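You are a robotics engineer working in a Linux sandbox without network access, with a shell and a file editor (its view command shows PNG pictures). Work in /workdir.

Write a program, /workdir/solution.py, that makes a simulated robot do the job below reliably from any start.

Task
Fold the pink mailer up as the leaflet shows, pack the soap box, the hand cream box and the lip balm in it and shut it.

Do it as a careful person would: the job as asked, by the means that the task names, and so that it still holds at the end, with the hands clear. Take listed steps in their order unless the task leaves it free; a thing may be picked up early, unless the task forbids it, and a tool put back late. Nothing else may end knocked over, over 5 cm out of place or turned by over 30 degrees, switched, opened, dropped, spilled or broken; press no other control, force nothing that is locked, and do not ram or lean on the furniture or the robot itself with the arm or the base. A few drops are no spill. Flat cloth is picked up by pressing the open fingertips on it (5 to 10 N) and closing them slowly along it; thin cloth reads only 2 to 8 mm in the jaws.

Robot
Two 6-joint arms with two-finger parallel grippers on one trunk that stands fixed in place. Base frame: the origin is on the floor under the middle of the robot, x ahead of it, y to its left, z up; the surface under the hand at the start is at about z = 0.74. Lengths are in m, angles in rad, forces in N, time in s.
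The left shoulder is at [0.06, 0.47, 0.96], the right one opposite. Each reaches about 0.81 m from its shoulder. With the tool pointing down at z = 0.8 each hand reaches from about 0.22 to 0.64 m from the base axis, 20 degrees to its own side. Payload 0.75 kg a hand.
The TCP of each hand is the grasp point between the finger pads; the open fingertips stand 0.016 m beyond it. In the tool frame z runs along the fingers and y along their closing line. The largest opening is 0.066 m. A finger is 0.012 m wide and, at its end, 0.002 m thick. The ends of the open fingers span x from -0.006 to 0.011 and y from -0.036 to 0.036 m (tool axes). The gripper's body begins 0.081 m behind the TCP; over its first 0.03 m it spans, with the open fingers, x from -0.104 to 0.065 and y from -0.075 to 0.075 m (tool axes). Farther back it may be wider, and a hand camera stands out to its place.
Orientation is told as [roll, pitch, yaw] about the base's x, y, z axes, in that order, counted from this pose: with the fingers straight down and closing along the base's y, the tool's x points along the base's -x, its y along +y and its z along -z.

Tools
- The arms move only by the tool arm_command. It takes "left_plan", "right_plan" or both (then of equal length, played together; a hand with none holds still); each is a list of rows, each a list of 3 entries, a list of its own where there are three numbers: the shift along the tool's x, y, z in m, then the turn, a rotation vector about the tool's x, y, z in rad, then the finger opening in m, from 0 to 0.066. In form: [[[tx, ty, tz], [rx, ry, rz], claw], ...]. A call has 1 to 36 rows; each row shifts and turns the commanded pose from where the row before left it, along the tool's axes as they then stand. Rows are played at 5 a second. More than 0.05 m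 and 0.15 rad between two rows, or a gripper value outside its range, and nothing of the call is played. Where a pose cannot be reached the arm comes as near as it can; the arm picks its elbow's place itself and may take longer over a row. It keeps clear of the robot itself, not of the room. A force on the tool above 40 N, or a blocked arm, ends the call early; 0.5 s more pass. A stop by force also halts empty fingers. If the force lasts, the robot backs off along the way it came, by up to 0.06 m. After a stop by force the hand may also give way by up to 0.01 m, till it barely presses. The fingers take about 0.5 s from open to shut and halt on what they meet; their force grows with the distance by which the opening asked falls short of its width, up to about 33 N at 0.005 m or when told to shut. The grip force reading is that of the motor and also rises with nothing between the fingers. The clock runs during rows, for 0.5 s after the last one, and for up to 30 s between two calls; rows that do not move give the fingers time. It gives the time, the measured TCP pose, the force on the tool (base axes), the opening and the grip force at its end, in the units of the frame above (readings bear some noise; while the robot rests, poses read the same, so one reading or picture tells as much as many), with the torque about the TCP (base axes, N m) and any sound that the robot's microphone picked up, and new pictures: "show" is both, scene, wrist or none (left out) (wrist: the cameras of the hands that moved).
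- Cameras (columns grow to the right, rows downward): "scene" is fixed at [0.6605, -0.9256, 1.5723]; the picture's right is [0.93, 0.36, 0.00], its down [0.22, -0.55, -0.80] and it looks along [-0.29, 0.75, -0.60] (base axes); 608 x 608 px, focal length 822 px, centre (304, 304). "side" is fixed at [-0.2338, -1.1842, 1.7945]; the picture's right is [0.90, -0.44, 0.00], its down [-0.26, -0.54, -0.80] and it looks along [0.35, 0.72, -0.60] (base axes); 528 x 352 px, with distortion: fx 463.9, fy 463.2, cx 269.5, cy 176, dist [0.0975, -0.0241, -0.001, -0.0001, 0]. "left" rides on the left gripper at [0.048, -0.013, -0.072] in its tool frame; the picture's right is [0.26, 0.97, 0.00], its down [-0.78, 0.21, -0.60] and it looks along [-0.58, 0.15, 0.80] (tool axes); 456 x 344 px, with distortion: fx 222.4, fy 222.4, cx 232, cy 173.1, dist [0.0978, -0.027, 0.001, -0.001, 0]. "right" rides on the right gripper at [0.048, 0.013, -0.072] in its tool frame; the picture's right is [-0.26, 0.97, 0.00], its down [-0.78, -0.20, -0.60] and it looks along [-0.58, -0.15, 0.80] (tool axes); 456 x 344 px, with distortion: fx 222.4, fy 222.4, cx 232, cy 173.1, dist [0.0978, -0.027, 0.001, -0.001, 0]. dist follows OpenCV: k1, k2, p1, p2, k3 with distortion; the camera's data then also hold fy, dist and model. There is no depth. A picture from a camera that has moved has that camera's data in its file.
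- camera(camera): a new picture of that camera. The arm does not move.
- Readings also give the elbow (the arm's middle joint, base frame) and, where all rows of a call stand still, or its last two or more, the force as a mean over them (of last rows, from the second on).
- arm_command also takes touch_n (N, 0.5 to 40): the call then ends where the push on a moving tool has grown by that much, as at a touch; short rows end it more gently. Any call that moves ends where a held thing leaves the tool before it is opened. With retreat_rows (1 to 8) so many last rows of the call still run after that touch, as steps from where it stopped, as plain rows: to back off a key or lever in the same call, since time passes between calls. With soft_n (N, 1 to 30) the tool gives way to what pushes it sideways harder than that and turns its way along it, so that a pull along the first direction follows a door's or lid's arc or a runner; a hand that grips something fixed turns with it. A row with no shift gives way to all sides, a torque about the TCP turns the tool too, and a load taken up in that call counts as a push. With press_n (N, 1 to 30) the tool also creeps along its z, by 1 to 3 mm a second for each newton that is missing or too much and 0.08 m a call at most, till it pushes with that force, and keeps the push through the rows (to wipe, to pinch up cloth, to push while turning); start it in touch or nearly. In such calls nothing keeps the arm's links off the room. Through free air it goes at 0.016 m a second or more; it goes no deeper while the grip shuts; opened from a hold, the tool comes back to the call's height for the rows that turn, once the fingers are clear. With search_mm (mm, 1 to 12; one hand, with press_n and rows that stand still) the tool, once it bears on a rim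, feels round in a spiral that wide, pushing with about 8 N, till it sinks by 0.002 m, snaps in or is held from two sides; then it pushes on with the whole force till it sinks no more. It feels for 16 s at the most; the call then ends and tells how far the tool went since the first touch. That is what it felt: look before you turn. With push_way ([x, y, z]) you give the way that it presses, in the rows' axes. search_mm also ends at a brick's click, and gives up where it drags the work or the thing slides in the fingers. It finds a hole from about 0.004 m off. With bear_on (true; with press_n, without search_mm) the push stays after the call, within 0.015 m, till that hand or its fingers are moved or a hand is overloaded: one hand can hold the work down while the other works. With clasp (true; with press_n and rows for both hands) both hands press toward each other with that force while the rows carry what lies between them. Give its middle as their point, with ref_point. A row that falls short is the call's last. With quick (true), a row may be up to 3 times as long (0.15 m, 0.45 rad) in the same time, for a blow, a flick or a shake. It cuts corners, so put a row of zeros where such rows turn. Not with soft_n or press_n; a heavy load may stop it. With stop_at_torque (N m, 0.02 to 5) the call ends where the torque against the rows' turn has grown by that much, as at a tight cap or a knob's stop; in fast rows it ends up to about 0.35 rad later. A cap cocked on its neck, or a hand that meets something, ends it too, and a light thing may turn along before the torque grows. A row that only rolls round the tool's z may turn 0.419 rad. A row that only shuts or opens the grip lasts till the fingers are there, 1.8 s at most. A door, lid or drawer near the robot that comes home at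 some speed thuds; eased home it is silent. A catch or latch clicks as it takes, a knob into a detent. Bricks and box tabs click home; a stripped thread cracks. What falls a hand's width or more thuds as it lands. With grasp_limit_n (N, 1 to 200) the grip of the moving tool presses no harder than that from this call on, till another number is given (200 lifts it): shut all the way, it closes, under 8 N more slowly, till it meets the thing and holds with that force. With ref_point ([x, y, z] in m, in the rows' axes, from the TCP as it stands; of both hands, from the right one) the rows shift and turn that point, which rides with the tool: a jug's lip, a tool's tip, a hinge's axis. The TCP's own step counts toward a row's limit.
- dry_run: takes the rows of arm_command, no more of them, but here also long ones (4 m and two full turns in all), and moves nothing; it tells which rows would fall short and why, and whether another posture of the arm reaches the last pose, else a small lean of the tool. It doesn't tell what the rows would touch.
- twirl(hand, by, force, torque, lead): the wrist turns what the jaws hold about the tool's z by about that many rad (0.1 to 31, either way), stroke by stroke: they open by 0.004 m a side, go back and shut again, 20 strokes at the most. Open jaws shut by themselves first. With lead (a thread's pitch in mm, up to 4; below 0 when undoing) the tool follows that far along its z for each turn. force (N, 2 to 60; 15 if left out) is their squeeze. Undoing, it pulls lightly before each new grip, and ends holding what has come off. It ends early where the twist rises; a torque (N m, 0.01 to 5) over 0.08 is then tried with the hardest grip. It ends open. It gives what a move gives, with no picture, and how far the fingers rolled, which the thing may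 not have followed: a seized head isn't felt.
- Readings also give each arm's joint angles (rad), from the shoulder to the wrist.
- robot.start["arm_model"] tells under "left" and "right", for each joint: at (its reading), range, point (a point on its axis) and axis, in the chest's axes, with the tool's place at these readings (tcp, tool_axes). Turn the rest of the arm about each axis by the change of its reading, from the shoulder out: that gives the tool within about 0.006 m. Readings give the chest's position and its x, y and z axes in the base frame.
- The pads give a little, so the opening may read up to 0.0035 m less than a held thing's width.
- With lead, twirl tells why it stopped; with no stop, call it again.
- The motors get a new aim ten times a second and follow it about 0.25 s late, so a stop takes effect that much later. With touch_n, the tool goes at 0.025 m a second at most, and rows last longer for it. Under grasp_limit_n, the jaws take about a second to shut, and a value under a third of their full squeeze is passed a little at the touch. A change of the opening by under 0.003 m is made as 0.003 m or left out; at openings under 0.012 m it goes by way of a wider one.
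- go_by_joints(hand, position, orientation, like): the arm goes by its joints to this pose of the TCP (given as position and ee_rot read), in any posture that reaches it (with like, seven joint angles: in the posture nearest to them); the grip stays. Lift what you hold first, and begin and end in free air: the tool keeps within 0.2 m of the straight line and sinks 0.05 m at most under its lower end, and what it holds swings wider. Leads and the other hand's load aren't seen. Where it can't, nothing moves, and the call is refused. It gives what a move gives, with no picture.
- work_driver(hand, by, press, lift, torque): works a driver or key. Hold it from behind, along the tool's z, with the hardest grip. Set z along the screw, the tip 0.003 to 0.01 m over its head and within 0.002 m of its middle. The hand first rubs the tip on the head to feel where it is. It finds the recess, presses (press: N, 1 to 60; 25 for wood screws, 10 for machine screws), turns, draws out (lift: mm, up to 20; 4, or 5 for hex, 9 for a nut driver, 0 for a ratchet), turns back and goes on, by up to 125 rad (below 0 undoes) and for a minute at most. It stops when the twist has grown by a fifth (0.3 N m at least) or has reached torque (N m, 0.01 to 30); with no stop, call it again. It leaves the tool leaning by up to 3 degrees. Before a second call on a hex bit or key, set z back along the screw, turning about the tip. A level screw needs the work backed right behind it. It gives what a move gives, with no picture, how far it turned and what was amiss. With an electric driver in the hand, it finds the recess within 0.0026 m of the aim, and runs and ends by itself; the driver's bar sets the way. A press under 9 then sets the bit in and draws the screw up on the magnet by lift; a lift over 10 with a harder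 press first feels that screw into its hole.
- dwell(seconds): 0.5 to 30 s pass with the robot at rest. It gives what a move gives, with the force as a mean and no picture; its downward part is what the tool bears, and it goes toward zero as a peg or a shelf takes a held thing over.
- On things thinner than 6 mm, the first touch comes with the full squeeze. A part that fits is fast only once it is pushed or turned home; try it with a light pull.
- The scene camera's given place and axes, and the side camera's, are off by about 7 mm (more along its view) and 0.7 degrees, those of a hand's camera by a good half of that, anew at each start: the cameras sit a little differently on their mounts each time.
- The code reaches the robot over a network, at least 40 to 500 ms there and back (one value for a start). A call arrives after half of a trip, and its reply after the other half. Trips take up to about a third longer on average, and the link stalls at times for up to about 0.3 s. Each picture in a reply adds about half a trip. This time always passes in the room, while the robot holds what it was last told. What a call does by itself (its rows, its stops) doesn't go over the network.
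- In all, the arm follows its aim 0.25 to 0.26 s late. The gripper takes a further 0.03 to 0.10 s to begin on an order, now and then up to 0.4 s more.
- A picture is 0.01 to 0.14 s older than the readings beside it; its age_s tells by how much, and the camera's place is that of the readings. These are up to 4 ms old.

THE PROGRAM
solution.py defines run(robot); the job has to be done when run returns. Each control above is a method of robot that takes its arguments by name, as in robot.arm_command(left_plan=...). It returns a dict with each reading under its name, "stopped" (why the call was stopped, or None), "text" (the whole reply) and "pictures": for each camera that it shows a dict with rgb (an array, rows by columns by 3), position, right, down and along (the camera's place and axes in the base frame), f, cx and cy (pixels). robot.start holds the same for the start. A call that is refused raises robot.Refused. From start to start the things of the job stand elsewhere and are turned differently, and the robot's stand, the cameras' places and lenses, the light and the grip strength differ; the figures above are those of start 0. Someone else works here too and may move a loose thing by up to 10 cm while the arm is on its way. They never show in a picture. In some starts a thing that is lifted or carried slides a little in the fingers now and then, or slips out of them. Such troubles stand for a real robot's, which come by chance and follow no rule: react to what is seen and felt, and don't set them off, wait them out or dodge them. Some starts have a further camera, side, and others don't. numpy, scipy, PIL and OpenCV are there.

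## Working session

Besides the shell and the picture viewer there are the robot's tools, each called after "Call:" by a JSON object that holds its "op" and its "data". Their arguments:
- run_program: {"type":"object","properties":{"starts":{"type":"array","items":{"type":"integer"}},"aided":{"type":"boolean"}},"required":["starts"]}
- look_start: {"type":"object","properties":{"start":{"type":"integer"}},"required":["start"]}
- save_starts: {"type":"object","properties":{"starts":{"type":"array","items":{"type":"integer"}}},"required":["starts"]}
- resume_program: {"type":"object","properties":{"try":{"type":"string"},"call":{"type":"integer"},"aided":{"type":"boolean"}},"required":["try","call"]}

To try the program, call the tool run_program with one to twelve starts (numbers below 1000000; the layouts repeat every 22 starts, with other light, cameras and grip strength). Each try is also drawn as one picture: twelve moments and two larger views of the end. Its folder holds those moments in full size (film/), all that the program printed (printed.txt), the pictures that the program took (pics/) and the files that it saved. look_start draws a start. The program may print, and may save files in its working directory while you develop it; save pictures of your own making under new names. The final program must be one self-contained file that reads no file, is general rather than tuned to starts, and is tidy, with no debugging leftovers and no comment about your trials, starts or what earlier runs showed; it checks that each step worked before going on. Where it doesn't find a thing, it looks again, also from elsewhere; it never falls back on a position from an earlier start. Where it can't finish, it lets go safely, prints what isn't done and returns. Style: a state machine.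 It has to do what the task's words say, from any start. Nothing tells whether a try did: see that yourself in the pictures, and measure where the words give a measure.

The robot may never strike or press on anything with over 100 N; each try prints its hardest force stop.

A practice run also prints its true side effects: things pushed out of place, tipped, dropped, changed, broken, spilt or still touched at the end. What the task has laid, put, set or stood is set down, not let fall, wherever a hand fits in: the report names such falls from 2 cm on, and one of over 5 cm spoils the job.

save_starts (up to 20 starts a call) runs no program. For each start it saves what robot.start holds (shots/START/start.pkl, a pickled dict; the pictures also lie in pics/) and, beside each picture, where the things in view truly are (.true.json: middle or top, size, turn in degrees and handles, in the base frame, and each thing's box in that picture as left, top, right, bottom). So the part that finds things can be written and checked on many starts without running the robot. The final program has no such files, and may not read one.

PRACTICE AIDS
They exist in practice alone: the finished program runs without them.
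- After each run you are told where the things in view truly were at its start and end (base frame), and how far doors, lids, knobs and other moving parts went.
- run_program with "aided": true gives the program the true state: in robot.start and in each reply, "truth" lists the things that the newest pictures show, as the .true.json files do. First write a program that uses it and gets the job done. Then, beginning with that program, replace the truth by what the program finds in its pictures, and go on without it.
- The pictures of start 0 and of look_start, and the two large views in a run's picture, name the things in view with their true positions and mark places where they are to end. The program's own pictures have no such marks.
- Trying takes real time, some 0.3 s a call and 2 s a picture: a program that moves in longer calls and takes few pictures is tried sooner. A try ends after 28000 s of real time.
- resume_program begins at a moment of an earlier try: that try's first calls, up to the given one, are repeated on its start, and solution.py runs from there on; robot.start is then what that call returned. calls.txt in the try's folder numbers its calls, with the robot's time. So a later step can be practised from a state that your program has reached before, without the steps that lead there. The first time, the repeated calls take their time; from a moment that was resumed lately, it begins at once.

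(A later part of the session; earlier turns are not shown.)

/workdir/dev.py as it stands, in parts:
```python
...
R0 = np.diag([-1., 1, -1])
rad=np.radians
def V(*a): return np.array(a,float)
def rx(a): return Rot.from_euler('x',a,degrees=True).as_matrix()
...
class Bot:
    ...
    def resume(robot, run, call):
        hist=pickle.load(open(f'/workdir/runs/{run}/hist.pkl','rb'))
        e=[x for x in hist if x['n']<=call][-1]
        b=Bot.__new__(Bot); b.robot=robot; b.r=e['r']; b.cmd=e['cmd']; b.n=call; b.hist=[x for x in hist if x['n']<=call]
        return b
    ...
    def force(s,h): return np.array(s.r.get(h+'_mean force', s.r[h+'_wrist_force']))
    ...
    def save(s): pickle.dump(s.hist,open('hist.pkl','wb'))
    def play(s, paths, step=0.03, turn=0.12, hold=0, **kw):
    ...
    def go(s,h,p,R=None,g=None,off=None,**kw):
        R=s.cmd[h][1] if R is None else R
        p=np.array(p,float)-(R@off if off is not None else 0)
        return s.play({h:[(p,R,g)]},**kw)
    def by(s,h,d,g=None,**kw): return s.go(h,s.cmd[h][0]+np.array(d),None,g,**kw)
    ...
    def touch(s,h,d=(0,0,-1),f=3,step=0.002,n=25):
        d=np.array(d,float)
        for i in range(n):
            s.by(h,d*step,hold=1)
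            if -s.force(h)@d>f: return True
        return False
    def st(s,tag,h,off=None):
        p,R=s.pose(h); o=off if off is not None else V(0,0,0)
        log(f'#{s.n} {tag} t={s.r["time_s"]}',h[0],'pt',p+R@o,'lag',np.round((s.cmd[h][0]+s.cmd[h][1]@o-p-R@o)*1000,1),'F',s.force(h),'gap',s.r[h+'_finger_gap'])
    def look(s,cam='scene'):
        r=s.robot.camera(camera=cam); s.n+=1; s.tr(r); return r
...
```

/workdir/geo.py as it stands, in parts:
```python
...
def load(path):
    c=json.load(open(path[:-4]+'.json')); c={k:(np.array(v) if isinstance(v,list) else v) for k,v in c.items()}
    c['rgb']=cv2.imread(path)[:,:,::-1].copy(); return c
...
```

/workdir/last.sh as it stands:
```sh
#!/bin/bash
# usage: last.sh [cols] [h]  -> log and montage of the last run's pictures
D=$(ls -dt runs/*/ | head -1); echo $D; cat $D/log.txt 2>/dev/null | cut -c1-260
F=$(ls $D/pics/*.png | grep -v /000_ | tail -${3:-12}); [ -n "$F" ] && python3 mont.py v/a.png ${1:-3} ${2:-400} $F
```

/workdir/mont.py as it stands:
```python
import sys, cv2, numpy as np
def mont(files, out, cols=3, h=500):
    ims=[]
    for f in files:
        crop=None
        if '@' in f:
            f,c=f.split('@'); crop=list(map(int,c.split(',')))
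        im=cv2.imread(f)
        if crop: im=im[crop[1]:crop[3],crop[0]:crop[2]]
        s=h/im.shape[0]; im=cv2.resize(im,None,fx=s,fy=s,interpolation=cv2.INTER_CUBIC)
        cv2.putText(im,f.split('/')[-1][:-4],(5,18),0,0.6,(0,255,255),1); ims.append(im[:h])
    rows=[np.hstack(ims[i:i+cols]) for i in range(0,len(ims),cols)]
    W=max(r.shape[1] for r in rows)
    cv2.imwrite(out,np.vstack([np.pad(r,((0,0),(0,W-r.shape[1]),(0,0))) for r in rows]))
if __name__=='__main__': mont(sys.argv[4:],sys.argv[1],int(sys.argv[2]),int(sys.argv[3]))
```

Call:
{"op": "resume_program", "data": {"try": "004_start9", "call": 24, "aided": true}}

```text
start 9: the program ran to its end; ended at 50 s after 26 calls; force stops 0; side effects: giveaway is still touched; picture: runs/005_start9/film.png
truly, at the start (base frame, m): pink mailer middle [0.342, 0.004, 0.741], turned -90.0 degrees; soap box middle [0.456, -0.199, 0.748], turned -177.0 degrees; pink mailer inside top [0.346, 0.005, 0.743], turned -90.0 degrees; hand cream box middle [0.344, -0.295, 0.748], turned 63.0 degrees; lip balm middle [0.6, 0.242, 0.748], turned 17.0 degrees; caddy handle middle [0.375, -0.405, 0.812], turned -180.0 degrees; pink mailer left outer wall middle [0.342, 0.134, 0.741], turned to -0.0 degrees (shut 90.0, open 0.0); pink mailer left wall top middle [0.341, 0.169, 0.741], turned to 0.0 degrees (shut 90.0, open 0.0); pink mailer left front ear middle [0.255, 0.124, 0.741], turned to -0.0 degrees (shut 90.0, open 0.0); pink mailer left inner wall middle [0.341, 0.204, 0.741], turned to 0.0 degrees (shut 90.0, open 0.0); pink mailer left back ear middle [0.428, 0.125, 0.741], turned to 0.0 degrees (shut 90.0, open 0.0); pink mailer right inner wall middle [0.344, -0.195, 0.741],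 turned to 0.0 degrees (shut 90.0, open 0.0); pink mailer right wall top middle [0.343, -0.16, 0.741], turned to 0.0 degrees (shut 90.0, open 0.0); pink mailer front wall middle [0.255, 0.004, 0.741], turned to 0.0 degrees (shut 90.0, open 0.0); pink mailer right back ear middle [0.43, -0.115, 0.741], turned to 0.0 degrees (shut 90.0, open 0.0); pink mailer back wall middle [0.431, 0.005, 0.741], turned to -0.0 degrees (shut 90.0, open 0.0)
truly, at the end (base frame, m): pink mailer middle [0.346, -0.019, 0.741], turned -90.0 degrees; soap box middle [0.456, -0.199, 0.748], turned -177.0 degrees; pink mailer inside top [0.35, -0.019, 0.743], turned -90.0 degrees; hand cream box middle [0.344, -0.296, 0.748], turned 62.0 degrees; lip balm middle [0.6, 0.242, 0.748], turned 17.0 degrees; pink mailer left inner wall middle [0.345, 0.18, 0.742], turned to 0.7 degrees (shut 90.0, open 0.0); pink mailer left wall top middle [0.345, 0.146, 0.742], turned to 0.8 degrees (shut 90.0, open 0.0); pink mailer back wall middle [0.434, -0.018, 0.741], turned to -0.0 degrees (shut 90.0, open 0.0); pink mailer right outer wall middle [0.347, -0.149, 0.742], turned to 0.0 degrees (shut 90.0, open 0.0); pink mailer front wall middle [0.258, -0.019, 0.742], turned to 0.0 degrees (shut 90.0, open 0.0); pink mailer left outer wall middle [0.345, 0.111, 0.742], turned to 0.0 degrees (shut 90.0, open 0.0); pink mailer right back ear middle [0.433, -0.138, 0.742], turned to 0.0 degrees (shut 90.0, open 0.0); pink mailer right front ear middle [0.26, -0.139, 0.742], turned to 0.0 degrees (shut 90.0, open 0.0); pink mailer right wall top middle [0.347, -0.184, 0.742], turned to 0.0 degrees (shut 90.0, open 0.0); pink mailer left back ear middle [0.432, 0.102, 0.742], turned to 0.0 degrees (shut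 90.0, open 0.0); pink mailer left front ear middle [0.259, 0.101, 0.742], turned to 0.0 degrees (shut 90.0, open 0.0)
truly, parts that move: pink mailer left outer wall turns from 90 (shut) to 0 (open) degrees: -0 at the start, -0 to 0.5 on the way, 0 at the end; pink mailer left wall top turns from 90 (shut) to 0 (open) degrees: 0 at the start, 0 to 0.8 on the way, 0.8 at the end; pink mailer left front ear turns from 90 (shut) to 0 (open) degrees: -0 at the start, -0 to -0 on the way, 0 at the end; pink mailer left inner wall turns from 90 (shut) to 0 (open) degrees: 0 at the start, 0 to 0.7 on the way, 0.7 at the end; pink mailer left back ear turns from 90 (shut) to 0 (open) degrees: 0 at the start, 0 to 0 on the way, 0 at the end; pink mailer right inner wall turns from 90 (shut) to 0 (open) degrees: 0 at the start, 0 to 0 on the way, -0 at the end; pink mailer right wall top turns from 90 (shut) to 0 (open) degrees: 0 at the start, 0 to 0 on the way, 0 at the end; pink mailer front wall turns from 90 (shut) to 0 (open) degrees: 0 at the start, 0 to 0 on the way, 0 at the end
```

```bash
cd /workdir; ./last.sh 3 420; cat runs/005*/calls.txt | tail -28 | head -8
```

```text
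runs/005_start9/
#26 slide t=27.9 l pt [0.3442 0.2392 0.7413] lag [ 0.1  2.  -1.8] F [-1.3  0.3  0.6] gap 0.0659
#27 slide t=28.9 l pt [0.3447 0.2368 0.7417] lag [-0.4  1.4 -2.2] F [-1.7  0.6  0.5] gap 0.0659
#28 slide t=29.9 l pt [0.3448 0.2357 0.7414] lag [-0.4 -0.5 -2. ] F [-1.2  2.7  0.7] gap 0.0659
#29 slide t=31.0 l pt [0.3465 0.2354 0.741 ] lag [-2.2 -3.2 -1.6] F [-1.2  3.6  0.7] gap 0.0659
#30 slide t=32.0 l pt [0.3483 0.2353 0.741 ] lag [-3.9 -6.1 -1.6] F [-0.9  6.6  2. ] gap 0.0659
#31 slide t=33.0 l pt [0.3498 0.235  0.7409] lag [-5.4 -8.8 -1.4] F [-1.2  7.7  3. ] gap 0.0659
#32 slide t=34.1 l pt [0.3509 0.2325 0.7408] lag [-6.6 -9.4 -1.4] F [-2.8  9.5  2.7] gap 0.0659
#33 slide t=35.1 l pt [0.3518 0.2305 0.7411] lag [ -7.5 -10.3  -1.6] F [-1.6 10.5  3.5] gap 0.0659
#34 slide t=36.2 l pt [0.3524 0.2282 0.7409] lag [ -8.  -11.   -1.4] F [-1.5 10.4  3.5] gap 0.0659
#35 slide t=37.2 l pt [0.3525 0.2249 0.741 ] lag [ -8.2 -10.7  -1.5] F [-0.8  9.1  3.1] gap 0.0659
#36 slide t=38.2 l pt [0.3534 0.2212 0.7408] lag [ -9.1 -10.   -1.4] F [-1.1  8.4  5.3] gap 0.0659
#37 slide t=39.3 l pt [0.3535 0.219  0.7408] lag [ -9.2 -10.8  -1.4] F [-1.5  9.9  5.1] gap 0.0659
#38 slide t=40.3 l pt [0.3538 0.2159 0.7409] lag [ -9.5 -10.7  -1.5] F [-0.6  8.7  4.8] gap 0.0659
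#39 slide t=41.4 l pt [0.3523 0.2119 0.741 ] lag [-8.  -9.7 -1.6] F [-0.8  8.   3.3] gap 0.0659
   T: M [0.346, -0.018, 0.741] -90.0 tilt 0
#41 up t=42.6 l pt [0.3511 0.2117 0.7407] lag [-6.8 -9.5  2.8] F [0.1 6.6 2.2] gap 0.0659
#42 up t=43.6 l pt [0.3497 0.2119 0.7418] lag [-5.3 -9.7  5.7] F [ 1.1  7.1 -1.3] gap 0.0659
#43 up t=44.7 l pt [0.3429 0.2019 0.747 ] lag [1.5 0.3 4.5] F [-0.4  0.2 -1.8] gap 0.0659
#44 up t=45.7 l pt [0.3443 0.2014 0.7515] lag [0.  0.8 4. ] F [ 0.2 -0.6 -2.4] gap 0.0659
#45 up t=46.7 l pt [0.3449 0.2009 0.7561] lag [-0.6  1.3  3.3] F [ 0.7 -1.1 -2. ] gap 0.0659
#46 up t=47.8 l pt [0.3451 0.2004 0.7601] lag [-0.8  1.8  3.3] F [ 0.4 -0.3 -1.3] gap 0.0659
#47 up t=48.8 l pt [0.3446 0.2009 0.7657] lag [-0.3  1.3  1.7] F [ 1.3 -0.8 -2.8] gap 0.0659
#48 up t=49.8 l pt [0.3442 0.2007 0.7683] lag [0.1 1.4 3.1] F [ 1.1 -0.5 -2.1] gap 0.0659
   T: M [0.346, -0.019, 0.741] -90.0 tilt 0, left inner wall 1, left wall top 1
   T: M [0.346, -0.019, 0.741] -90.0 tilt 0, left inner wall 1, left wall top 1
23 24.9 s camera
24 26.0 s arm_command
25 26.8 s arm_command
26 27.9 s arm_command
27 28.9 s arm_command
28 29.9 s arm_command
29 31.0 s arm_command
30 32.0 s arm_command
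```

View /workdir/v/a.png

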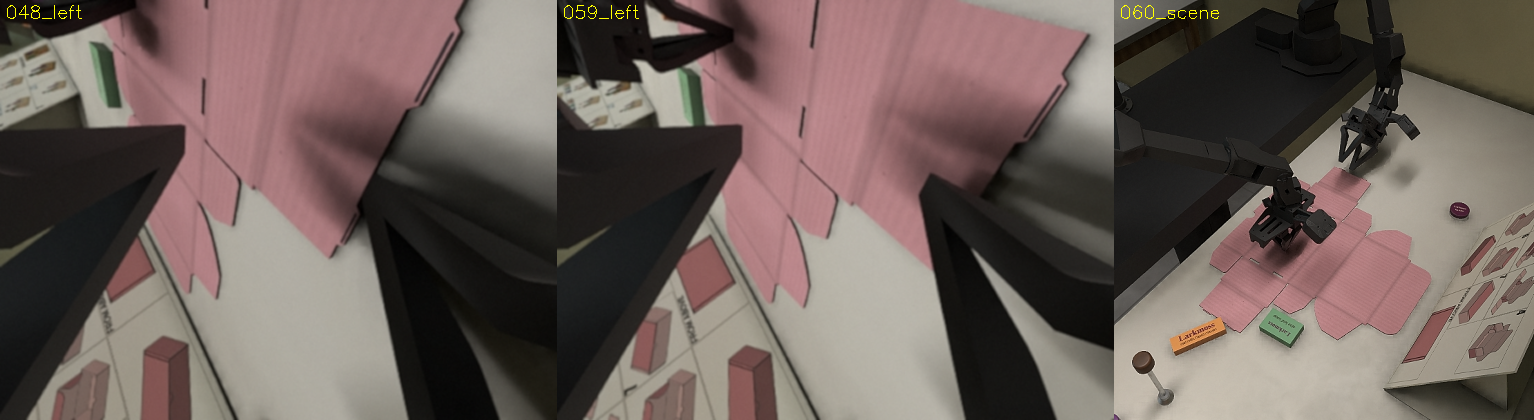

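```bash
cd /workdir; python3 -c "
import pickle
for e in pickle.load(open('runs/005_start9/hist.pkl','rb'))[::4]: print(e['n'],e['r']['right_position'],e['r']['right_wrist_force'],e['r']['left_ee_rot'])
"; cat > solution.py <<'EOF'
import sys; sys.path.insert(0,'/workdir')
from dev import *
def run(robot):
    b=Bot.resume(robot,'005_start9',48); C=V(0.346,-0.019,0.74)
    tip=V(0.0025,0.034,0.016)
    b.go('left',C+V(0,0.24,0.02),off=tip); b.go('left',C+V(0,0.24,0.006),off=tip)
    b.touch('left',f=1.5); b.st('table','left',tip); b.by('left',V(0,0,0.002))
    for i in range(10):
        b.by('left',V(0,-0.003,0),hold=1); b.st('slide','left',tip)
        if b.force('left')[1]>6: break
    b.look('left')
    for i in range(8):
        b.by('left',V(0,0,0.004),hold=1); b.st('up','left',tip)
    b.look('left'); b.look('scene')
    b.save()
EOF
```

```text
1 [0.3432, -0.0503, 0.7916] [-1.3, -2.3, 0.8] [0.016, 0.012, -0.004]
5 [0.3444, -0.0486, 0.7597] [-2.5, -4.6, 4.3] [0.016, 0.012, -0.004]
9 [0.3446, -0.0482, 0.7597] [-2.2, -3.8, 10.0] [-0.917, 0.005, -0.007]
13 [0.3446, -0.0482, 0.7597] [-2.7, -4.1, 10.0] [-0.914, 0.004, -0.005]
18 [0.345, -0.0479, 0.7596] [-3.5, -3.1, 11.1] [-0.92, 0.002, -0.002]
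22 [0.3451, -0.0479, 0.7596] [-2.2, -3.3, 7.6] [-0.92, -0.002, 0.017]
27 [0.3449, -0.0477, 0.7597] [-2.7, -3.3, 11.1] [-0.916, 0.0, -0.002]
31 [0.345, -0.0478, 0.7597] [-2.0, -4.5, 8.2] [-0.907, -0.002, 0.023]
35 [0.3467, -0.0483, 0.7597] [-1.6, -6.0, 9.7] [-0.906, -0.005, 0.033]
39 [0.3476, -0.0485, 0.7596] [-1.0, -5.8, 8.6] [-0.909, -0.005, 0.03]
44 [0.3477, -0.0484, 0.7596] [-0.9, -4.0, 8.8] [-0.909, 0.005, 0.0]
48 [0.3477, -0.0484, 0.7596] [-1.4, -3.9, 9.2] [-0.913, 0.003, -0.004]
```

Call:
{"op": "resume_program", "data": {"try": "005_start9", "call": 48, "aided": true}}

```text
start 9: the program ran to its end; ended at 74 s after 26 calls; force stops 0; side effects: giveaway is still touched; picture: runs/006_start9/film.png
truly, at the start (base frame, m): pink mailer middle [0.342, 0.004, 0.741], turned -90.0 degrees; soap box middle [0.456, -0.199, 0.748], turned -177.0 degrees; pink mailer inside top [0.346, 0.005, 0.743], turned -90.0 degrees; hand cream box middle [0.344, -0.295, 0.748], turned 63.0 degrees; lip balm middle [0.6, 0.242, 0.748], turned 17.0 degrees; caddy handle middle [0.375, -0.405, 0.812], turned -180.0 degrees; pink mailer left outer wall middle [0.342, 0.134, 0.741], turned to -0.0 degrees (shut 90.0, open 0.0); pink mailer left wall top middle [0.341, 0.169, 0.741], turned to 0.0 degrees (shut 90.0, open 0.0); pink mailer left front ear middle [0.255, 0.124, 0.741], turned to -0.0 degrees (shut 90.0, open 0.0); pink mailer left inner wall middle [0.341, 0.204, 0.741], turned to 0.0 degrees (shut 90.0, open 0.0); pink mailer left back ear middle [0.428, 0.125, 0.741], turned to 0.0 degrees (shut 90.0, open 0.0); pink mailer right inner wall middle [0.344, -0.195, 0.741], turned to 0.0 degrees (shut 90.0, open 0.0); pink mailer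 right wall top middle [0.343, -0.16, 0.741], turned to 0.0 degrees (shut 90.0, open 0.0); pink mailer front wall middle [0.255, 0.004, 0.741], turned to 0.0 degrees (shut 90.0, open 0.0); pink mailer right back ear middle [0.43, -0.115, 0.741], turned to 0.0 degrees (shut 90.0, open 0.0); pink mailer back wall middle [0.431, 0.005, 0.741], turned to -0.0 degrees (shut 90.0, open 0.0)
truly, at the end (base frame, m): pink mailer middle [0.346, -0.019, 0.741], turned -90.0 degrees; soap box middle [0.456, -0.199, 0.748], turned -177.0 degrees; pink mailer inside top [0.35, -0.019, 0.743], turned -90.0 degrees; hand cream box middle [0.344, -0.296, 0.748], turned 62.0 degrees; lip balm middle [0.6, 0.242, 0.748], turned 17.0 degrees; pink mailer left inner wall middle [0.345, 0.181, 0.742], turned to 0.7 degrees (shut 90.0, open 0.0); pink mailer left wall top middle [0.345, 0.146, 0.742], turned to 0.8 degrees (shut 90.0, open 0.0); pink mailer back wall middle [0.434, -0.018, 0.741], turned to -0.0 degrees (shut 90.0, open 0.0); pink mailer right outer wall middle [0.347, -0.149, 0.741], turned to -0.0 degrees (shut 90.0, open 0.0); pink mailer left outer wall middle [0.345, 0.111, 0.742], turned to 0.0 degrees (shut 90.0, open 0.0); pink mailer front wall middle [0.258, -0.019, 0.742], turned to 0.0 degrees (shut 90.0, open 0.0); pink mailer right back ear middle [0.433, -0.138, 0.742], turned to 0.0 degrees (shut 90.0, open 0.0); pink mailer right front ear middle [0.26, -0.139, 0.742], turned to 0.0 degrees (shut 90.0, open 0.0); pink mailer right wall top middle [0.347, -0.183, 0.742], turned to 0.0 degrees (shut 90.0, open 0.0); pink mailer left back ear middle [0.432, 0.102, 0.742], turned to 0.0 degrees (shut 90.0, open 0.0); pink mailer left front ear middle [0.259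, 0.101, 0.742], turned to 0.0 degrees (shut 90.0, open 0.0)
truly, parts that move: pink mailer left outer wall turns from 90 (shut) to 0 (open) degrees: -0 at the start, -0 to 0.5 on the way, 0 at the end; pink mailer left wall top turns from 90 (shut) to 0 (open) degrees: 0 at the start, 0 to 0.8 on the way, 0.8 at the end; pink mailer left front ear turns from 90 (shut) to 0 (open) degrees: -0 at the start, -0 to -0 on the way, 0 at the end; pink mailer left inner wall turns from 90 (shut) to 0 (open) degrees: 0 at the start, 0 to 0.7 on the way, 0.7 at the end; pink mailer left back ear turns from 90 (shut) to 0 (open) degrees: 0 at the start, 0 to 0 on the way, 0 at the end; pink mailer right inner wall turns from 90 (shut) to 0 (open) degrees: 0 at the start, 0 to 0 on the way, -0 at the end; pink mailer right wall top turns from 90 (shut) to 0 (open) degrees: 0 at the start, 0 to 0 on the way, 0 at the end; pink mailer front wall turns from 90 (shut) to 0 (open) degrees: 0 at the start, 0 to 0 on the way, 0 at the end
```

```bash
cd /workdir; ./last.sh 3 420
```

```text
runs/006_start9/
#52 table t=53.6 l pt [0.3438 0.2176 0.7441] lag [ 2.2  3.4 -2.1] F [-1.1  1.1  1.9] gap 0.0659
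#54 slide t=55.5 l pt [0.3443 0.2174 0.7443] lag [ 1.7  0.6 -0.3] F [-1.3  1.3  0.4] gap 0.0659
#55 slide t=56.5 l pt [0.3447 0.2137 0.7451] lag [ 1.3  1.3 -1.1] F [-1.2  1.1  1.3] gap 0.0659
#56 slide t=57.5 l pt [0.3449 0.211  0.7455] lag [ 1.1  1.  -1.5] F [-0.5  0.9  0.4] gap 0.0659
#57 slide t=58.6 l pt [0.3461 0.2078 0.7461] lag [-0.1  1.2 -2.1] F [-2.3 -0.3  1.4] gap 0.0659
#58 slide t=59.6 l pt [0.3461 0.2047 0.7466] lag [-0.1  1.3 -2.6] F [-0.8  0.8  1. ] gap 0.0659
#59 slide t=60.6 l pt [0.3467 0.202  0.746 ] lag [-0.7  1.  -2. ] F [-2.2  1.8  1.6] gap 0.0659
#60 slide t=61.7 l pt [0.3465 0.1992 0.7467] lag [-0.5  0.8 -2.7] F [-0.5  0.6  1. ] gap 0.0659
#61 slide t=62.7 l pt [0.3466 0.1961 0.7463] lag [-0.6  0.9 -2.3] F [-0.8  1.3  1.1] gap 0.0659
#62 slide t=63.8 l pt [0.3462 0.1935 0.7457] lag [-0.2  0.5 -1.7] F [-1.8  0.5  0.8] gap 0.0659
#63 slide t=64.8 l pt [0.3464 0.1904 0.7459] lag [-0.4  0.6 -1.9] F [-0.6  1.   0.3] gap 0.0659
   T: M [0.346, -0.019, 0.741] -90.0 tilt 0, left inner wall 1, left wall top 1
#65 up t=66.0 l pt [0.3452 0.1906 0.7455] lag [0.8 0.4 2.5] F [-0.2  1.1 -0.3] gap 0.0659
#66 up t=67.1 l pt [0.3447 0.1906 0.747 ] lag [1.3 0.4 5. ] F [ 0.8 -0.6 -1.9] gap 0.0659
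#67 up t=68.1 l pt [0.3458 0.1903 0.7512] lag [0.2 0.7 4.8] F [ 1.2 -0.4 -2.4] gap 0.0659
#68 up t=69.2 l pt [0.3469 0.1895 0.756 ] lag [-0.9  1.5  4. ] F [ 2.1  0.4 -2.5] gap 0.0659
#69 up t=70.2 l pt [0.3467 0.1896 0.7591] lag [-0.7  1.4  4.9] F [ 1.4 -0.2 -1.6] gap 0.0659
#70 up t=71.2 l pt [0.3472 0.1895 0.7641] lag [-1.2  1.5  3.9] F [ 1.2 -1.  -1.8] gap 0.0659
#71 up t=72.3 l pt [0.3474 0.1891 0.7681] lag [-1.4  1.9  3.9] F [ 1.2 -1.  -2.6] gap 0.0659
#72 up t=73.3 l pt [0.3468 0.1893 0.7724] lag [-0.8  1.7  3.6] F [ 0.9 -0.4 -2.7] gap 0.0659
   T: M [0.346, -0.019, 0.741] -90.0 tilt 0, left inner wall 1, left wall top 1
   T: M [0.346, -0.019, 0.741] -90.0 tilt 0, left inner wall 1, left wall top 1
```

View /workdir/v/a.png

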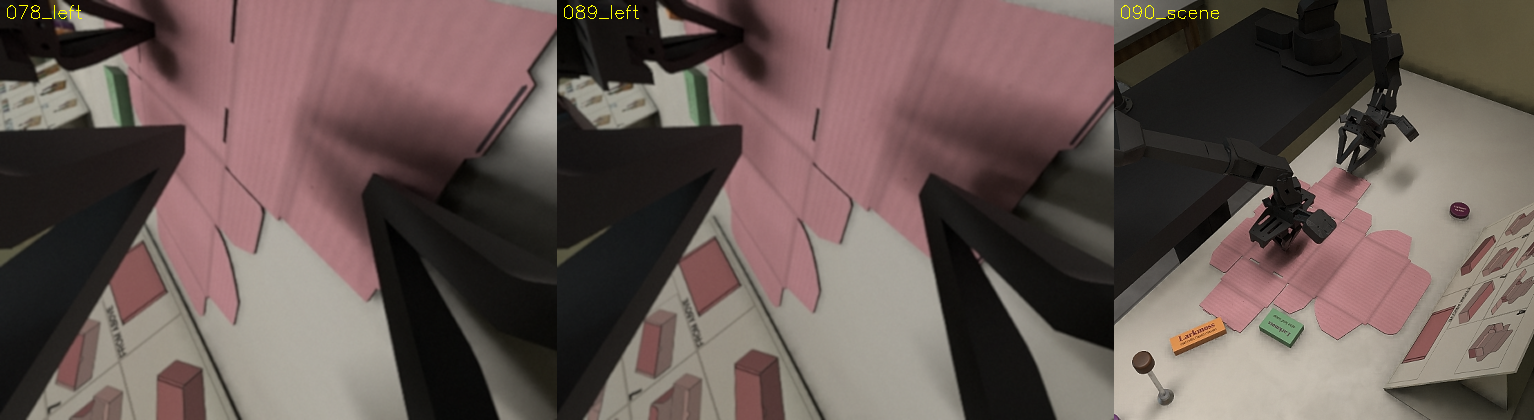

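```bash
cd /workdir; cat > solution.py <<'EOF'
import sys; sys.path.insert(0,'/workdir')
from dev import *
def run(robot):
    b=Bot.resume(robot,'005_start9',48); C=V(0.346,-0.019,0.74)
    tip=V(0.0025,0.034,0.016)
    b.go('left',C+V(0,0.246,0.02),off=tip); b.go('left',C+V(0,0.246,0.004),off=tip)
    b.touch('left',f=3.5); b.st('table','left',tip); b.by('left',V(0,0,0.001))
    for i in range(12):
        b.by('left',V(0,-0.003,0),hold=1); b.st('slide','left',tip)
        if b.force('left')[1]>9: break
    b.look('left')
    for i in range(5):
        b.by('left',V(0,0,0.006),hold=1); b.st('up','left',tip)
    b.look('left'); b.look('scene')
    b.save()
EOF
```

```text
(no output)
```

Call:
{"op": "resume_program", "data": {"try": "005_start9", "call": 48, "aided": true}}

```text
start 9: the program ran to its end; ended at 71 s after 23 calls; force stops 0; side effects: giveaway is still touched; picture: runs/007_start9/film.png
truly, at the start (base frame, m): pink mailer middle [0.342, 0.004, 0.741], turned -90.0 degrees; soap box middle [0.456, -0.199, 0.748], turned -177.0 degrees; pink mailer inside top [0.346, 0.005, 0.743], turned -90.0 degrees; hand cream box middle [0.344, -0.295, 0.748], turned 63.0 degrees; lip balm middle [0.6, 0.242, 0.748], turned 17.0 degrees; caddy handle middle [0.375, -0.405, 0.812], turned -180.0 degrees; pink mailer left outer wall middle [0.342, 0.134, 0.741], turned to -0.0 degrees (shut 90.0, open 0.0); pink mailer left wall top middle [0.341, 0.169, 0.741], turned to 0.0 degrees (shut 90.0, open 0.0); pink mailer left front ear middle [0.255, 0.124, 0.741], turned to -0.0 degrees (shut 90.0, open 0.0); pink mailer left inner wall middle [0.341, 0.204, 0.741], turned to 0.0 degrees (shut 90.0, open 0.0); pink mailer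 left back ear middle [0.428, 0.125, 0.741], turned to 0.0 degrees (shut 90.0, open 0.0); pink mailer right inner wall middle [0.344, -0.195, 0.741], turned to 0.0 degrees (shut 90.0, open 0.0); pink mailer right wall top middle [0.343, -0.16, 0.741], turned to 0.0 degrees (shut 90.0, open 0.0); pink mailer front wall middle [0.255, 0.004, 0.741], turned to 0.0 degrees (shut 90.0, open 0.0); pink mailer right back ear middle [0.43, -0.115, 0.741], turned to 0.0 degrees (shut 90.0, open 0.0); pink mailer back wall middle [0.431, 0.005, 0.741], turned to -0.0 degrees (shut 90.0, open 0.0)
truly, at the end (base frame, m): pink mailer middle [0.346, -0.019, 0.741], turned -90.0 degrees; soap box middle [0.456, -0.199, 0.748], turned -177.0 degrees; pink mailer inside top [0.35, -0.019, 0.743], turned -90.0 degrees; hand cream box middle [0.344, -0.296, 0.748], turned 62.0 degrees; lip balm middle [0.6, 0.242, 0.748], turned 17.0 degrees; pink mailer left inner wall middle [0.345, 0.18, 0.743], turned to 0.9 degrees (shut 90.0, open 0.0); pink mailer left wall top middle [0.345, 0.146, 0.742], turned to 0.8 degrees (shut 90.0, open 0.0); pink mailer back wall middle [0.434, -0.018, 0.741], turned to -0.0 degrees (shut 90.0, open 0.0); pink mailer right outer wall middle [0.347, -0.149, 0.742], turned to 0.0 degrees (shut 90.0, open 0.0); pink mailer left outer wall middle [0.345, 0.111, 0.742], turned to 0.1 degrees (shut 90.0, open 0.0); pink mailer front wall middle [0.258, -0.019, 0.742], turned to 0.0 degrees (shut 90.0, open 0.0); pink mailer right back ear middle [0.433, -0.138, 0.742], turned to 0.0 degrees (shut 90.0, open 0.0); pink mailer right front ear middle [0.26, -0.139, 0.742], turned to 0.0 degrees (shut 90.0, open 0.0); pink mailer right wall top middle [0.347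, -0.184, 0.742], turned to 0.0 degrees (shut 90.0, open 0.0); pink mailer left back ear middle [0.432, 0.102, 0.742], turned to 0.0 degrees (shut 90.0, open 0.0); pink mailer left front ear middle [0.259, 0.101, 0.742], turned to 0.0 degrees (shut 90.0, open 0.0)
truly, parts that move: pink mailer left outer wall turns from 90 (shut) to 0 (open) degrees: -0 at the start, -0 to 1.9 on the way, 0.1 at the end; pink mailer left wall top turns from 90 (shut) to 0 (open) degrees: 0 at the start, 0 to 1.9 on the way, 0.8 at the end; pink mailer left front ear turns from 90 (shut) to 0 (open) degrees: -0 at the start, -0 to -0 on the way, 0 at the end; pink mailer left inner wall turns from 90 (shut) to 0 (open) degrees: 0 at the start, 0 to 1.7 on the way, 0.9 at the end; pink mailer left back ear turns from 90 (shut) to 0 (open) degrees: 0 at the start, 0 to 0 on the way, 0 at the end; pink mailer right inner wall turns from 90 (shut) to 0 (open) degrees: 0 at the start, 0 to 0 on the way, 0 at the end; pink mailer right wall top turns from 90 (shut) to 0 (open) degrees: 0 at the start, 0 to 0 on the way, 0 at the end; pink mailer front wall turns from 90 (shut) to 0 (open) degrees: 0 at the start, 0 to 0 on the way, 0 at the end
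```

```bash
cd /workdir; ./last.sh 3 420
```

```text
runs/007_start9/
#54 table t=55.7 l pt [0.3445 0.2237 0.7406] lag [ 1.5  3.3 -4.6] F [-3.5  4.5  7.7] gap 0.0653
#56 slide t=57.5 l pt [0.3447 0.2235 0.7406] lag [ 1.3  0.5 -3.6] F [-3.4  3.7  5.3] gap 0.0656
#57 slide t=58.6 l pt [0.3463 0.2224 0.7406] lag [-0.3 -1.4 -3.6] F [-2.9  6.5  7.5] gap 0.0653
#58 slide t=59.6 l pt [0.3477 0.2207 0.7408] lag [-1.7 -2.7 -3.8] F [-3.2  6.7  8.8] gap 0.0653
#59 slide t=60.7 l pt [0.3495 0.2191 0.7406] lag [-3.5 -4.1 -3.6] F [-2.7  7.1  8.7] gap 0.0653
#60 slide t=61.7 l pt [0.3511 0.2164 0.7406] lag [-5.1 -4.4 -3.6] F [-2.5  6.1  8.1] gap 0.0653
#61 slide t=62.7 l pt [0.352  0.2148 0.7406] lag [-6.  -5.8 -3.6] F [-2.   7.2  8. ] gap 0.0653
#62 slide t=63.8 l pt [0.3533 0.2116 0.7404] lag [-7.3 -5.6 -3.4] F [-2.4  8.6  8.4] gap 0.0656
#63 slide t=64.8 l pt [0.3535 0.2116 0.7403] lag [-7.5 -8.6 -3.3] F [-3.7 10.8 12. ] gap 0.0653
   T: M [0.346, -0.019, 0.741] -90.0 tilt 0, left inner wall 1
#65 up t=66.0 l pt [0.3534 0.2114 0.7406] lag [-7.4 -8.4  2.4] F [0.9 7.1 3.6] gap 0.0659
#66 up t=67.1 l pt [0.3526 0.2116 0.7426] lag [-6.6 -8.6  6.4] F [ 1.5  5.5 -2.1] gap 0.0659
#67 up t=68.1 l pt [0.3523 0.2112 0.7477] lag [-6.3 -8.2  7.3] F [ 1.4  6.4 -2.4] gap 0.0659
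#68 up t=69.1 l pt [0.3459 0.2013 0.7561] lag [0.1 1.7 4.9] F [ 1.9  0.4 -2.4] gap 0.0659
#69 up t=70.2 l pt [0.3464 0.2009 0.7621] lag [-0.4  2.1  4.9] F [ 1.3 -0.4 -1.6] gap 0.0659
   T: M [0.346, -0.019, 0.741] -90.0 tilt 0, left inner wall 1, left wall top 1
   T: M [0.346, -0.019, 0.741] -90.0 tilt 0, left inner wall 1, left wall top 1
```

View /workdir/v/a.png

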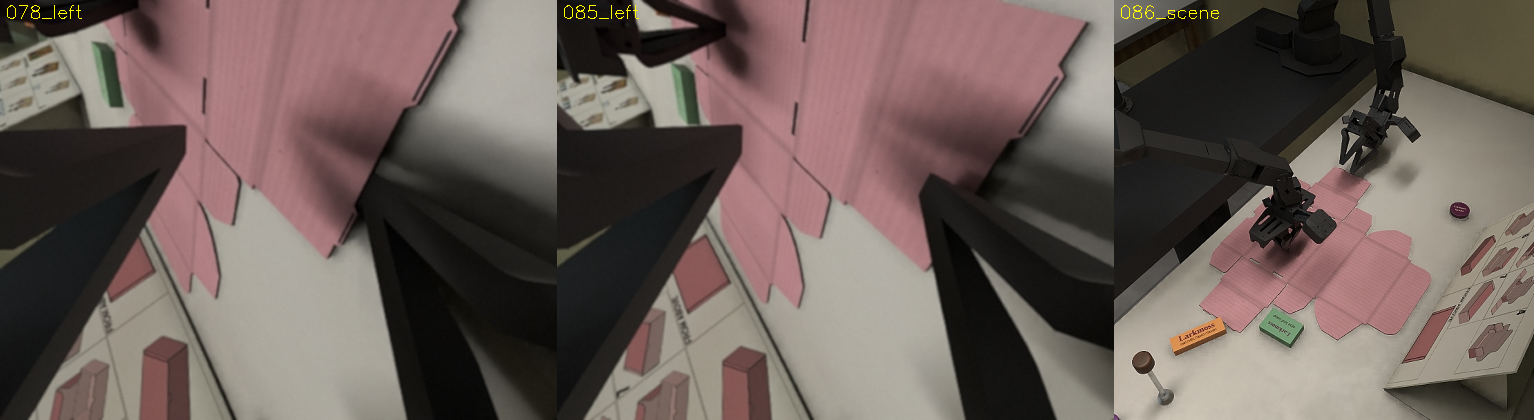

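```bash
cd /workdir; cat > solution.py <<'EOF'
import sys; sys.path.insert(0,'/workdir')
from dev import *
def run(robot):
    b=Bot.resume(robot,'005_start9',48); C=V(0.346,-0.019,0.74)
    tip=V(0.0025,0.034,0.016)
    b.by('right',V(0,0,-0.006))
    for tilt in (30,):
        R=rx(-tilt)@R0
        b.go('left',C+V(0,0.24,0.03),R,off=tip); b.go('left',C+V(0,0.24,0.004),off=tip)
        b.touch('left',f=3.5); b.st('table','left',tip); b.by('left',V(0,0,0.002))
        for i in range(12):
            b.by('left',V(0.001,-0.003,0),hold=1); b.st('slide','left',tip)
            if b.force('left')[1]>10: break
        b.look('left')
        p,R,g=b.cmd['left']
        b.play({'left':[(p+V(0,0,0.008),R,g),(p+V(0,-0.001,0.018),R,g),(p+V(0,-0.004,0.028),R,g)]}); b.st('up','left',tip)
        b.look('left')
        b.by('left',V(0,-0.01,0.005)); b.st('in','left',tip); b.look('left')
        b.by('left',V(0,-0.01,0.005)); b.st('in','left',tip); b.look('left'); b.look('scene')
    b.save()
EOF
```

```text
(no output)
```

Call:
{"op": "resume_program", "data": {"try": "005_start9", "call": 48, "aided": true}}

```text
start 9: the program ran to its end; ended at 67 s after 21 calls; force stops 0; side effects: giveaway is still touched; giveaway left inner is still touched; picture: runs/008_start9/film.png
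truly, at the start (base frame, m): pink mailer middle [0.342, 0.004, 0.741], turned -90.0 degrees; soap box middle [0.456, -0.199, 0.748], turned -177.0 degrees; pink mailer inside top [0.346, 0.005, 0.743], turned -90.0 degrees; hand cream box middle [0.344, -0.295, 0.748], turned 63.0 degrees; lip balm middle [0.6, 0.242, 0.748], turned 17.0 degrees; caddy handle middle [0.375, -0.405, 0.812], turned -180.0 degrees; pink mailer left outer wall middle [0.342, 0.134, 0.741], turned to -0.0 degrees (shut 90.0, open 0.0); pink mailer left wall top middle [0.341, 0.169, 0.741], turned to 0.0 degrees (shut 90.0, open 0.0); pink mailer left front ear middle [0.255, 0.124, 0.741], turned to -0.0 degrees (shut 90.0, open 0.0); pink mailer left inner wall middle [0.341, 0.204, 0.741], turned to 0.0 degrees (shut 90.0, open 0.0); pink mailer left back ear middle [0.428, 0.125, 0.741], turned to 0.0 degrees (shut 90.0, open 0.0); pink mailer right inner wall middle [0.344, -0.195, 0.741], turned to 0.0 degrees (shut 90.0, open 0.0); pink mailer right wall top middle [0.343, -0.16, 0.741], turned to 0.0 degrees (shut 90.0, open 0.0); pink mailer front wall middle [0.255, 0.004, 0.741], turned to 0.0 degrees (shut 90.0, open 0.0); pink mailer right back ear middle [0.43, -0.115, 0.741], turned to 0.0 degrees (shut 90.0, open 0.0); pink mailer back wall middle [0.431, 0.005, 0.741], turned to -0.0 degrees (shut 90.0, open 0.0)
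truly, at the end (base frame, m): pink mailer middle [0.348, -0.023, 0.741], turned -91.0 degrees; soap box middle [0.456, -0.199, 0.748], turned -177.0 degrees; pink mailer inside top [0.352, -0.023, 0.743], turned -91.0 degrees; hand cream box middle [0.344, -0.301, 0.748], turned 61.0 degrees; lip balm middle [0.6, 0.242, 0.748], turned 17.0 degrees; pink mailer left inner wall middle [0.351, 0.173, 0.756], turned to 12.8 degrees (shut 90.0, open 0.0); pink mailer left wall top middle [0.351, 0.142, 0.742], turned to 11.7 degrees (shut 90.0, open 0.0); pink mailer back wall middle [0.437, -0.024, 0.742], turned to 0.0 degrees (shut 90.0, open 0.0); pink mailer left outer wall middle [0.35, 0.107, 0.741], turned to -0.0 degrees (shut 90.0, open 0.0); pink mailer front wall middle [0.261, -0.022, 0.742], turned to 0.0 degrees (shut 90.0, open 0.0); pink mailer right outer wall middle [0.347, -0.153, 0.742], turned to 0.1 degrees (shut 90.0, open 0.0); pink mailer right back ear middle [0.434, -0.144, 0.742], turned to 0.0 degrees (shut 90.0, open 0.0); pink mailer left back ear middle [0.437, 0.096, 0.742], turned to 0.0 degrees (shut 90.0, open 0.0); pink mailer right front ear middle [0.26, -0.142, 0.742], turned to 0.0 degrees (shut 90.0, open 0.0); pink mailer right wall top middle [0.346, -0.188, 0.742], turned to 0.1 degrees (shut 90.0, open 0.0); pink mailer left front ear middle [0.263, 0.098, 0.742], turned to 0.0 degrees (shut 90.0, open 0.0)
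truly, parts that move: pink mailer left outer wall turns from 90 (shut) to 0 (open) degrees: -0 at the start, -0 to 4.7 on the way, -0 at the end; pink mailer left wall top turns from 90 (shut) to 0 (open) degrees: 0 at the start, 0 to 11.7 on the way, 11.7 at the end; pink mailer left front ear turns from 90 (shut) to 0 (open) degrees: -0 at the start, -0 to -0 on the way, 0 at the end; pink mailer left inner wall turns from 90 (shut) to 0 (open) degrees: 0 at the start, 0 to 12.8 on the way, 12.8 at the end; pink mailer left back ear turns from 90 (shut) to 0 (open) degrees: 0 at the start, 0 to 0 on the way, 0 at the end; pink mailer right inner wall turns from 90 (shut) to 0 (open) degrees: 0 at the start, 0 to 0 on the way, 0 at the end; pink mailer right wall top turns from 90 (shut) to 0 (open) degrees: 0 at the start, 0 to 0.1 on the way, 0.1 at the end; pink mailer front wall turns from 90 (shut) to 0 (open) degrees: 0 at the start, 0 to 0 on the way, 0 at the end
```

```bash
cd /workdir; ./last.sh 3 380
```

```text
runs/008_start9/
#55 table t=57.1 l pt [0.346  0.2195 0.7399] lag [ 0.   1.5 -3.9] F [-3.7  3.4  6.3] gap 0.0659
#57 slide t=59.0 l pt [0.3466 0.2173 0.7402] lag [ 0.4  0.7 -2.2] F [-1.8  2.   0.3] gap 0.0659
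#58 slide t=60.0 l pt [0.3479 0.2152 0.7402] lag [ 0.1 -0.2 -2.2] F [-1.   1.1  0.8] gap 0.0659
#59 slide t=61.0 l pt [0.3492 0.2132 0.7396] lag [-0.2 -1.2 -1.6] F [-2.5  3.   2. ] gap 0.0659
#60 slide t=62.1 l pt [0.3496 0.213  0.7396] lag [ 0.4 -4.  -1.6] F [-4.3  5.8  6.7] gap 0.0659
#61 slide t=63.1 l pt [0.3499 0.2126 0.7399] lag [ 1.1 -6.6 -1.9] F [-7.6 12.1 12.9] gap 0.0659
   T: M [0.346, -0.018, 0.741] -90.0 tilt 0
#63 up t=64.6 l pt [0.3496 0.2115 0.757 ] lag [ 1.4 -9.5  9. ] F [-0.6  4.2 -2.2] gap 0.0659
   T: M [0.346, -0.018, 0.741] -90.0 tilt 0, left inner wall 3, left wall top 4, left outer wall 5
#65 in t=65.6 l pt [0.352  0.2088 0.7599] lag [ -1.  -16.8  11.1] F [-1.2  9.9 -0.1] gap 0.0659
   T: M [0.347, -0.019, 0.741] -90.0 tilt 0, left inner wall 10, left wall top 10
#67 in t=66.6 l pt [0.3561 0.2029 0.7653] lag [ -5.1 -20.9  10.7] F [-1.2 12.4  2.1] gap 0.0659
   T: M [0.348, -0.023, 0.741] -91.0 tilt 0, left inner wall 13, left wall top 12
   T: M [0.348, -0.023, 0.741] -91.0 tilt 0, left inner wall 13, left wall top 12
```

View /workdir/v/a.png

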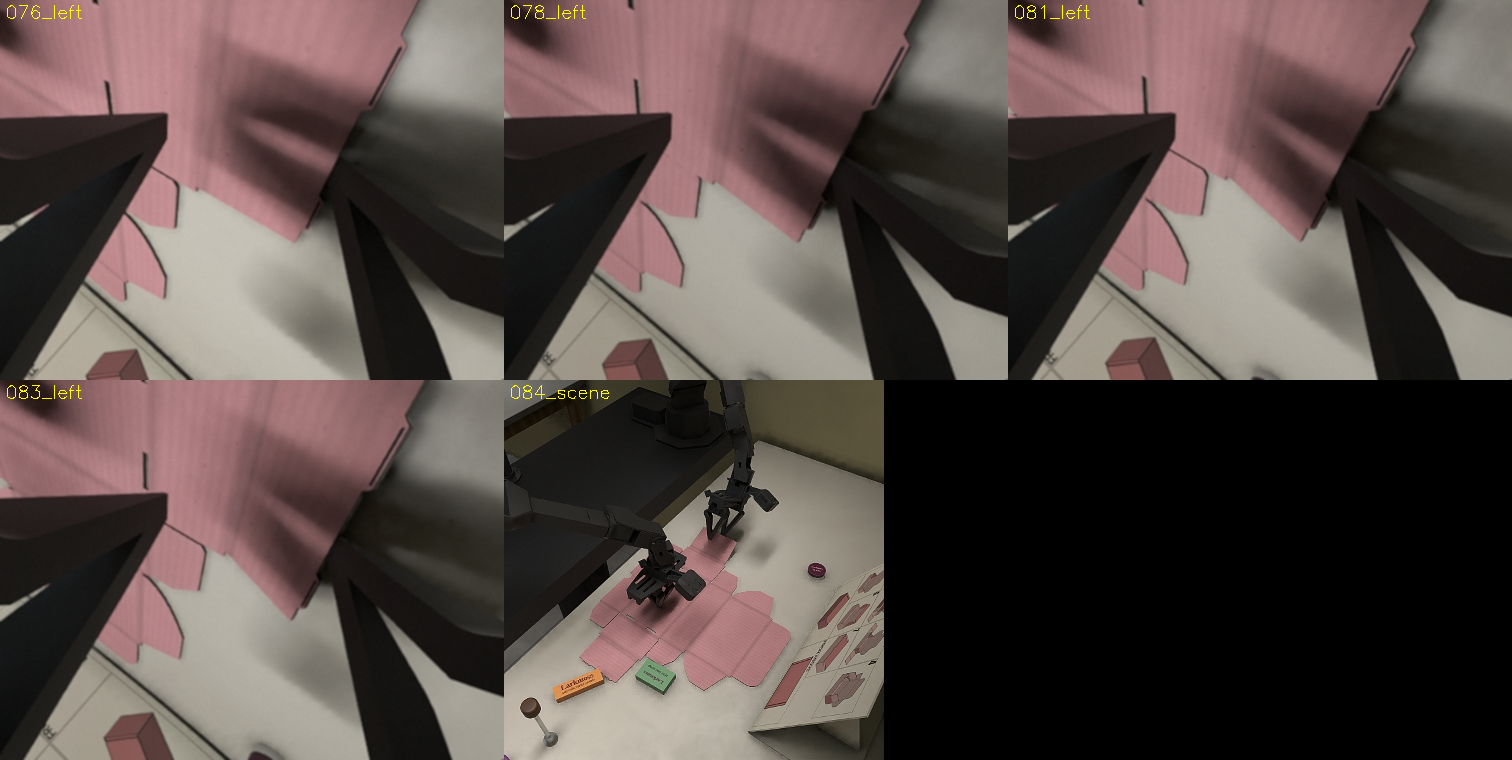

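```bash
cd /workdir; cat > solution.py <<'EOF'
import sys; sys.path.insert(0,'/workdir')
from dev import *
def run(robot):
    b=Bot.resume(robot,'008_start9',63); C=V(0.346,-0.019,0.74)
    tip=V(0.0025,0.034,0.016)
    H=C+V(0.004,0.098,0)
    def arc(a,r): return H+r*V(0,np.cos(rad(a)),np.sin(rad(a)))
    b.go('left',arc(25,0.122),off=tip); b.st('25','left',tip); b.look('left')
    b.go('left',arc(40,0.115),rx(-45)@R0,off=tip); b.st('40','left',tip); b.look('left')
    b.go('left',arc(40,0.16),off=tip); b.go('left',arc(5,0.16),off=tip);  b.st('rel','left',tip); b.look('left')
    b.go('left',arc(5,0.15),rx(-70)@R0,0.0,off=tip); b.look('scene')
    b.save()
EOF
```

```text
(no output)
```

Call:
{"op": "resume_program", "data": {"try": "008_start9", "call": 63, "aided": true}}

```text
start 9: the program ran to its end; ended at 72 s after 9 calls; force stops 0; side effects: giveaway is still touched; picture: runs/009_start9/film.png
truly, at the start (base frame, m): pink mailer middle [0.342, 0.004, 0.741], turned -90.0 degrees; soap box middle [0.456, -0.199, 0.748], turned -177.0 degrees; pink mailer inside top [0.346, 0.005, 0.743], turned -90.0 degrees; hand cream box middle [0.344, -0.295, 0.748], turned 63.0 degrees; lip balm middle [0.6, 0.242, 0.748], turned 17.0 degrees; caddy handle middle [0.375, -0.405, 0.812], turned -180.0 degrees; pink mailer left outer wall middle [0.342, 0.134, 0.741], turned to -0.0 degrees (shut 90.0, open 0.0); pink mailer left wall top middle [0.341, 0.169, 0.741], turned to 0.0 degrees (shut 90.0, open 0.0); pink mailer left front ear middle [0.255, 0.124, 0.741], turned to -0.0 degrees (shut 90.0, open 0.0); pink mailer left inner wall middle [0.341, 0.204, 0.741], turned to 0.0 degrees (shut 90.0, open 0.0); pink mailer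 left back ear middle [0.428, 0.125, 0.741], turned to 0.0 degrees (shut 90.0, open 0.0); pink mailer right inner wall middle [0.344, -0.195, 0.741], turned to 0.0 degrees (shut 90.0, open 0.0); pink mailer right wall top middle [0.343, -0.16, 0.741], turned to 0.0 degrees (shut 90.0, open 0.0); pink mailer front wall middle [0.255, 0.004, 0.741], turned to 0.0 degrees (shut 90.0, open 0.0); pink mailer right back ear middle [0.43, -0.115, 0.741], turned to 0.0 degrees (shut 90.0, open 0.0); pink mailer back wall middle [0.431, 0.005, 0.741], turned to -0.0 degrees (shut 90.0, open 0.0)
truly, at the end (base frame, m): pink mailer middle [0.346, -0.018, 0.741], turned -90.0 degrees; soap box middle [0.456, -0.199, 0.748], turned -177.0 degrees; pink mailer inside top [0.35, -0.018, 0.743], turned -90.0 degrees; hand cream box middle [0.344, -0.296, 0.748], turned 62.0 degrees; lip balm middle [0.6, 0.242, 0.748], turned 17.0 degrees; pink mailer left inner wall middle [0.345, 0.178, 0.755], turned to 10.4 degrees (shut 90.0, open 0.0); pink mailer back wall middle [0.434, -0.018, 0.741], turned to -0.0 degrees (shut 90.0, open 0.0); pink mailer left wall top middle [0.346, 0.146, 0.742], turned to 11.6 degrees (shut 90.0, open 0.0); pink mailer right outer wall middle [0.347, -0.148, 0.742], turned to 0.0 degrees (shut 90.0, open 0.0); pink mailer front wall middle [0.259, -0.019, 0.742], turned to 0.0 degrees (shut 90.0, open 0.0); pink mailer right back ear middle [0.433, -0.138, 0.742], turned to 0.0 degrees (shut 90.0, open 0.0); pink mailer right front ear middle [0.26, -0.139, 0.742], turned to 0.0 degrees (shut 90.0, open 0.0); pink mailer left outer wall middle [0.346, 0.112, 0.742], turned to 0.1 degrees (shut 90.0, open 0.0); pink mailer right wall top middle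 [0.347, -0.183, 0.742], turned to 0.0 degrees (shut 90.0, open 0.0); pink mailer left back ear middle [0.432, 0.102, 0.742], turned to 0.0 degrees (shut 90.0, open 0.0); pink mailer left front ear middle [0.259, 0.101, 0.742], turned to 0.0 degrees (shut 90.0, open 0.0)
truly, parts that move: pink mailer left outer wall turns from 90 (shut) to 0 (open) degrees: -0 at the start, -0 to 8.1 on the way, 0.1 at the end; pink mailer left wall top turns from 90 (shut) to 0 (open) degrees: 0 at the start, 0 to 34.9 on the way, 11.6 at the end; pink mailer left front ear turns from 90 (shut) to 0 (open) degrees: -0 at the start, -0 to -0 on the way, 0 at the end; pink mailer left inner wall turns from 90 (shut) to 0 (open) degrees: 0 at the start, 0 to 30.9 on the way, 10.4 at the end; pink mailer left back ear turns from 90 (shut) to 0 (open) degrees: 0 at the start, 0 to 0 on the way, 0 at the end; pink mailer right inner wall turns from 90 (shut) to 0 (open) degrees: 0 at the start, 0 to 0 on the way, 0 at the end; pink mailer right wall top turns from 90 (shut) to 0 (open) degrees: 0 at the start, 0 to 0 on the way, 0 at the end; pink mailer front wall turns from 90 (shut) to 0 (open) degrees: 0 at the start, 0 to 0 on the way, 0 at the end
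```

```bash
cd /workdir; ./last.sh 4 330
```

```text
runs/009_start9/
#64 25 t=65.4 l pt [0.3497 0.2011 0.7826] lag [  0.3 -11.5   9. ] F [-1.3  5.9 -0.1] gap 0.0659
   T: M [0.346, -0.018, 0.741] -90.0 tilt 0, left inner wall 15, left wall top 17, left outer wall 5
#66 40 t=67.1 l pt [0.3498 0.1673 0.8113] lag [ 0.2 -0.2  2.6] F [0.5 0.1 0.3] gap 0.0659
   T: M [0.346, -0.018, 0.741] -90.0 tilt 0, left inner wall 31, left wall top 35, left outer wall 8
#69 rel t=69.8 l pt [0.3514 0.2313 0.7592] lag [-1.4  7.1 -5.2] F [0.6 0.6 1. ] gap 0.0659
   T: M [0.346, -0.018, 0.741] -90.0 tilt 0, left inner wall 10, left wall top 12
   T: M [0.346, -0.018, 0.741] -90.0 tilt 0, left inner wall 10, left wall top 12
```

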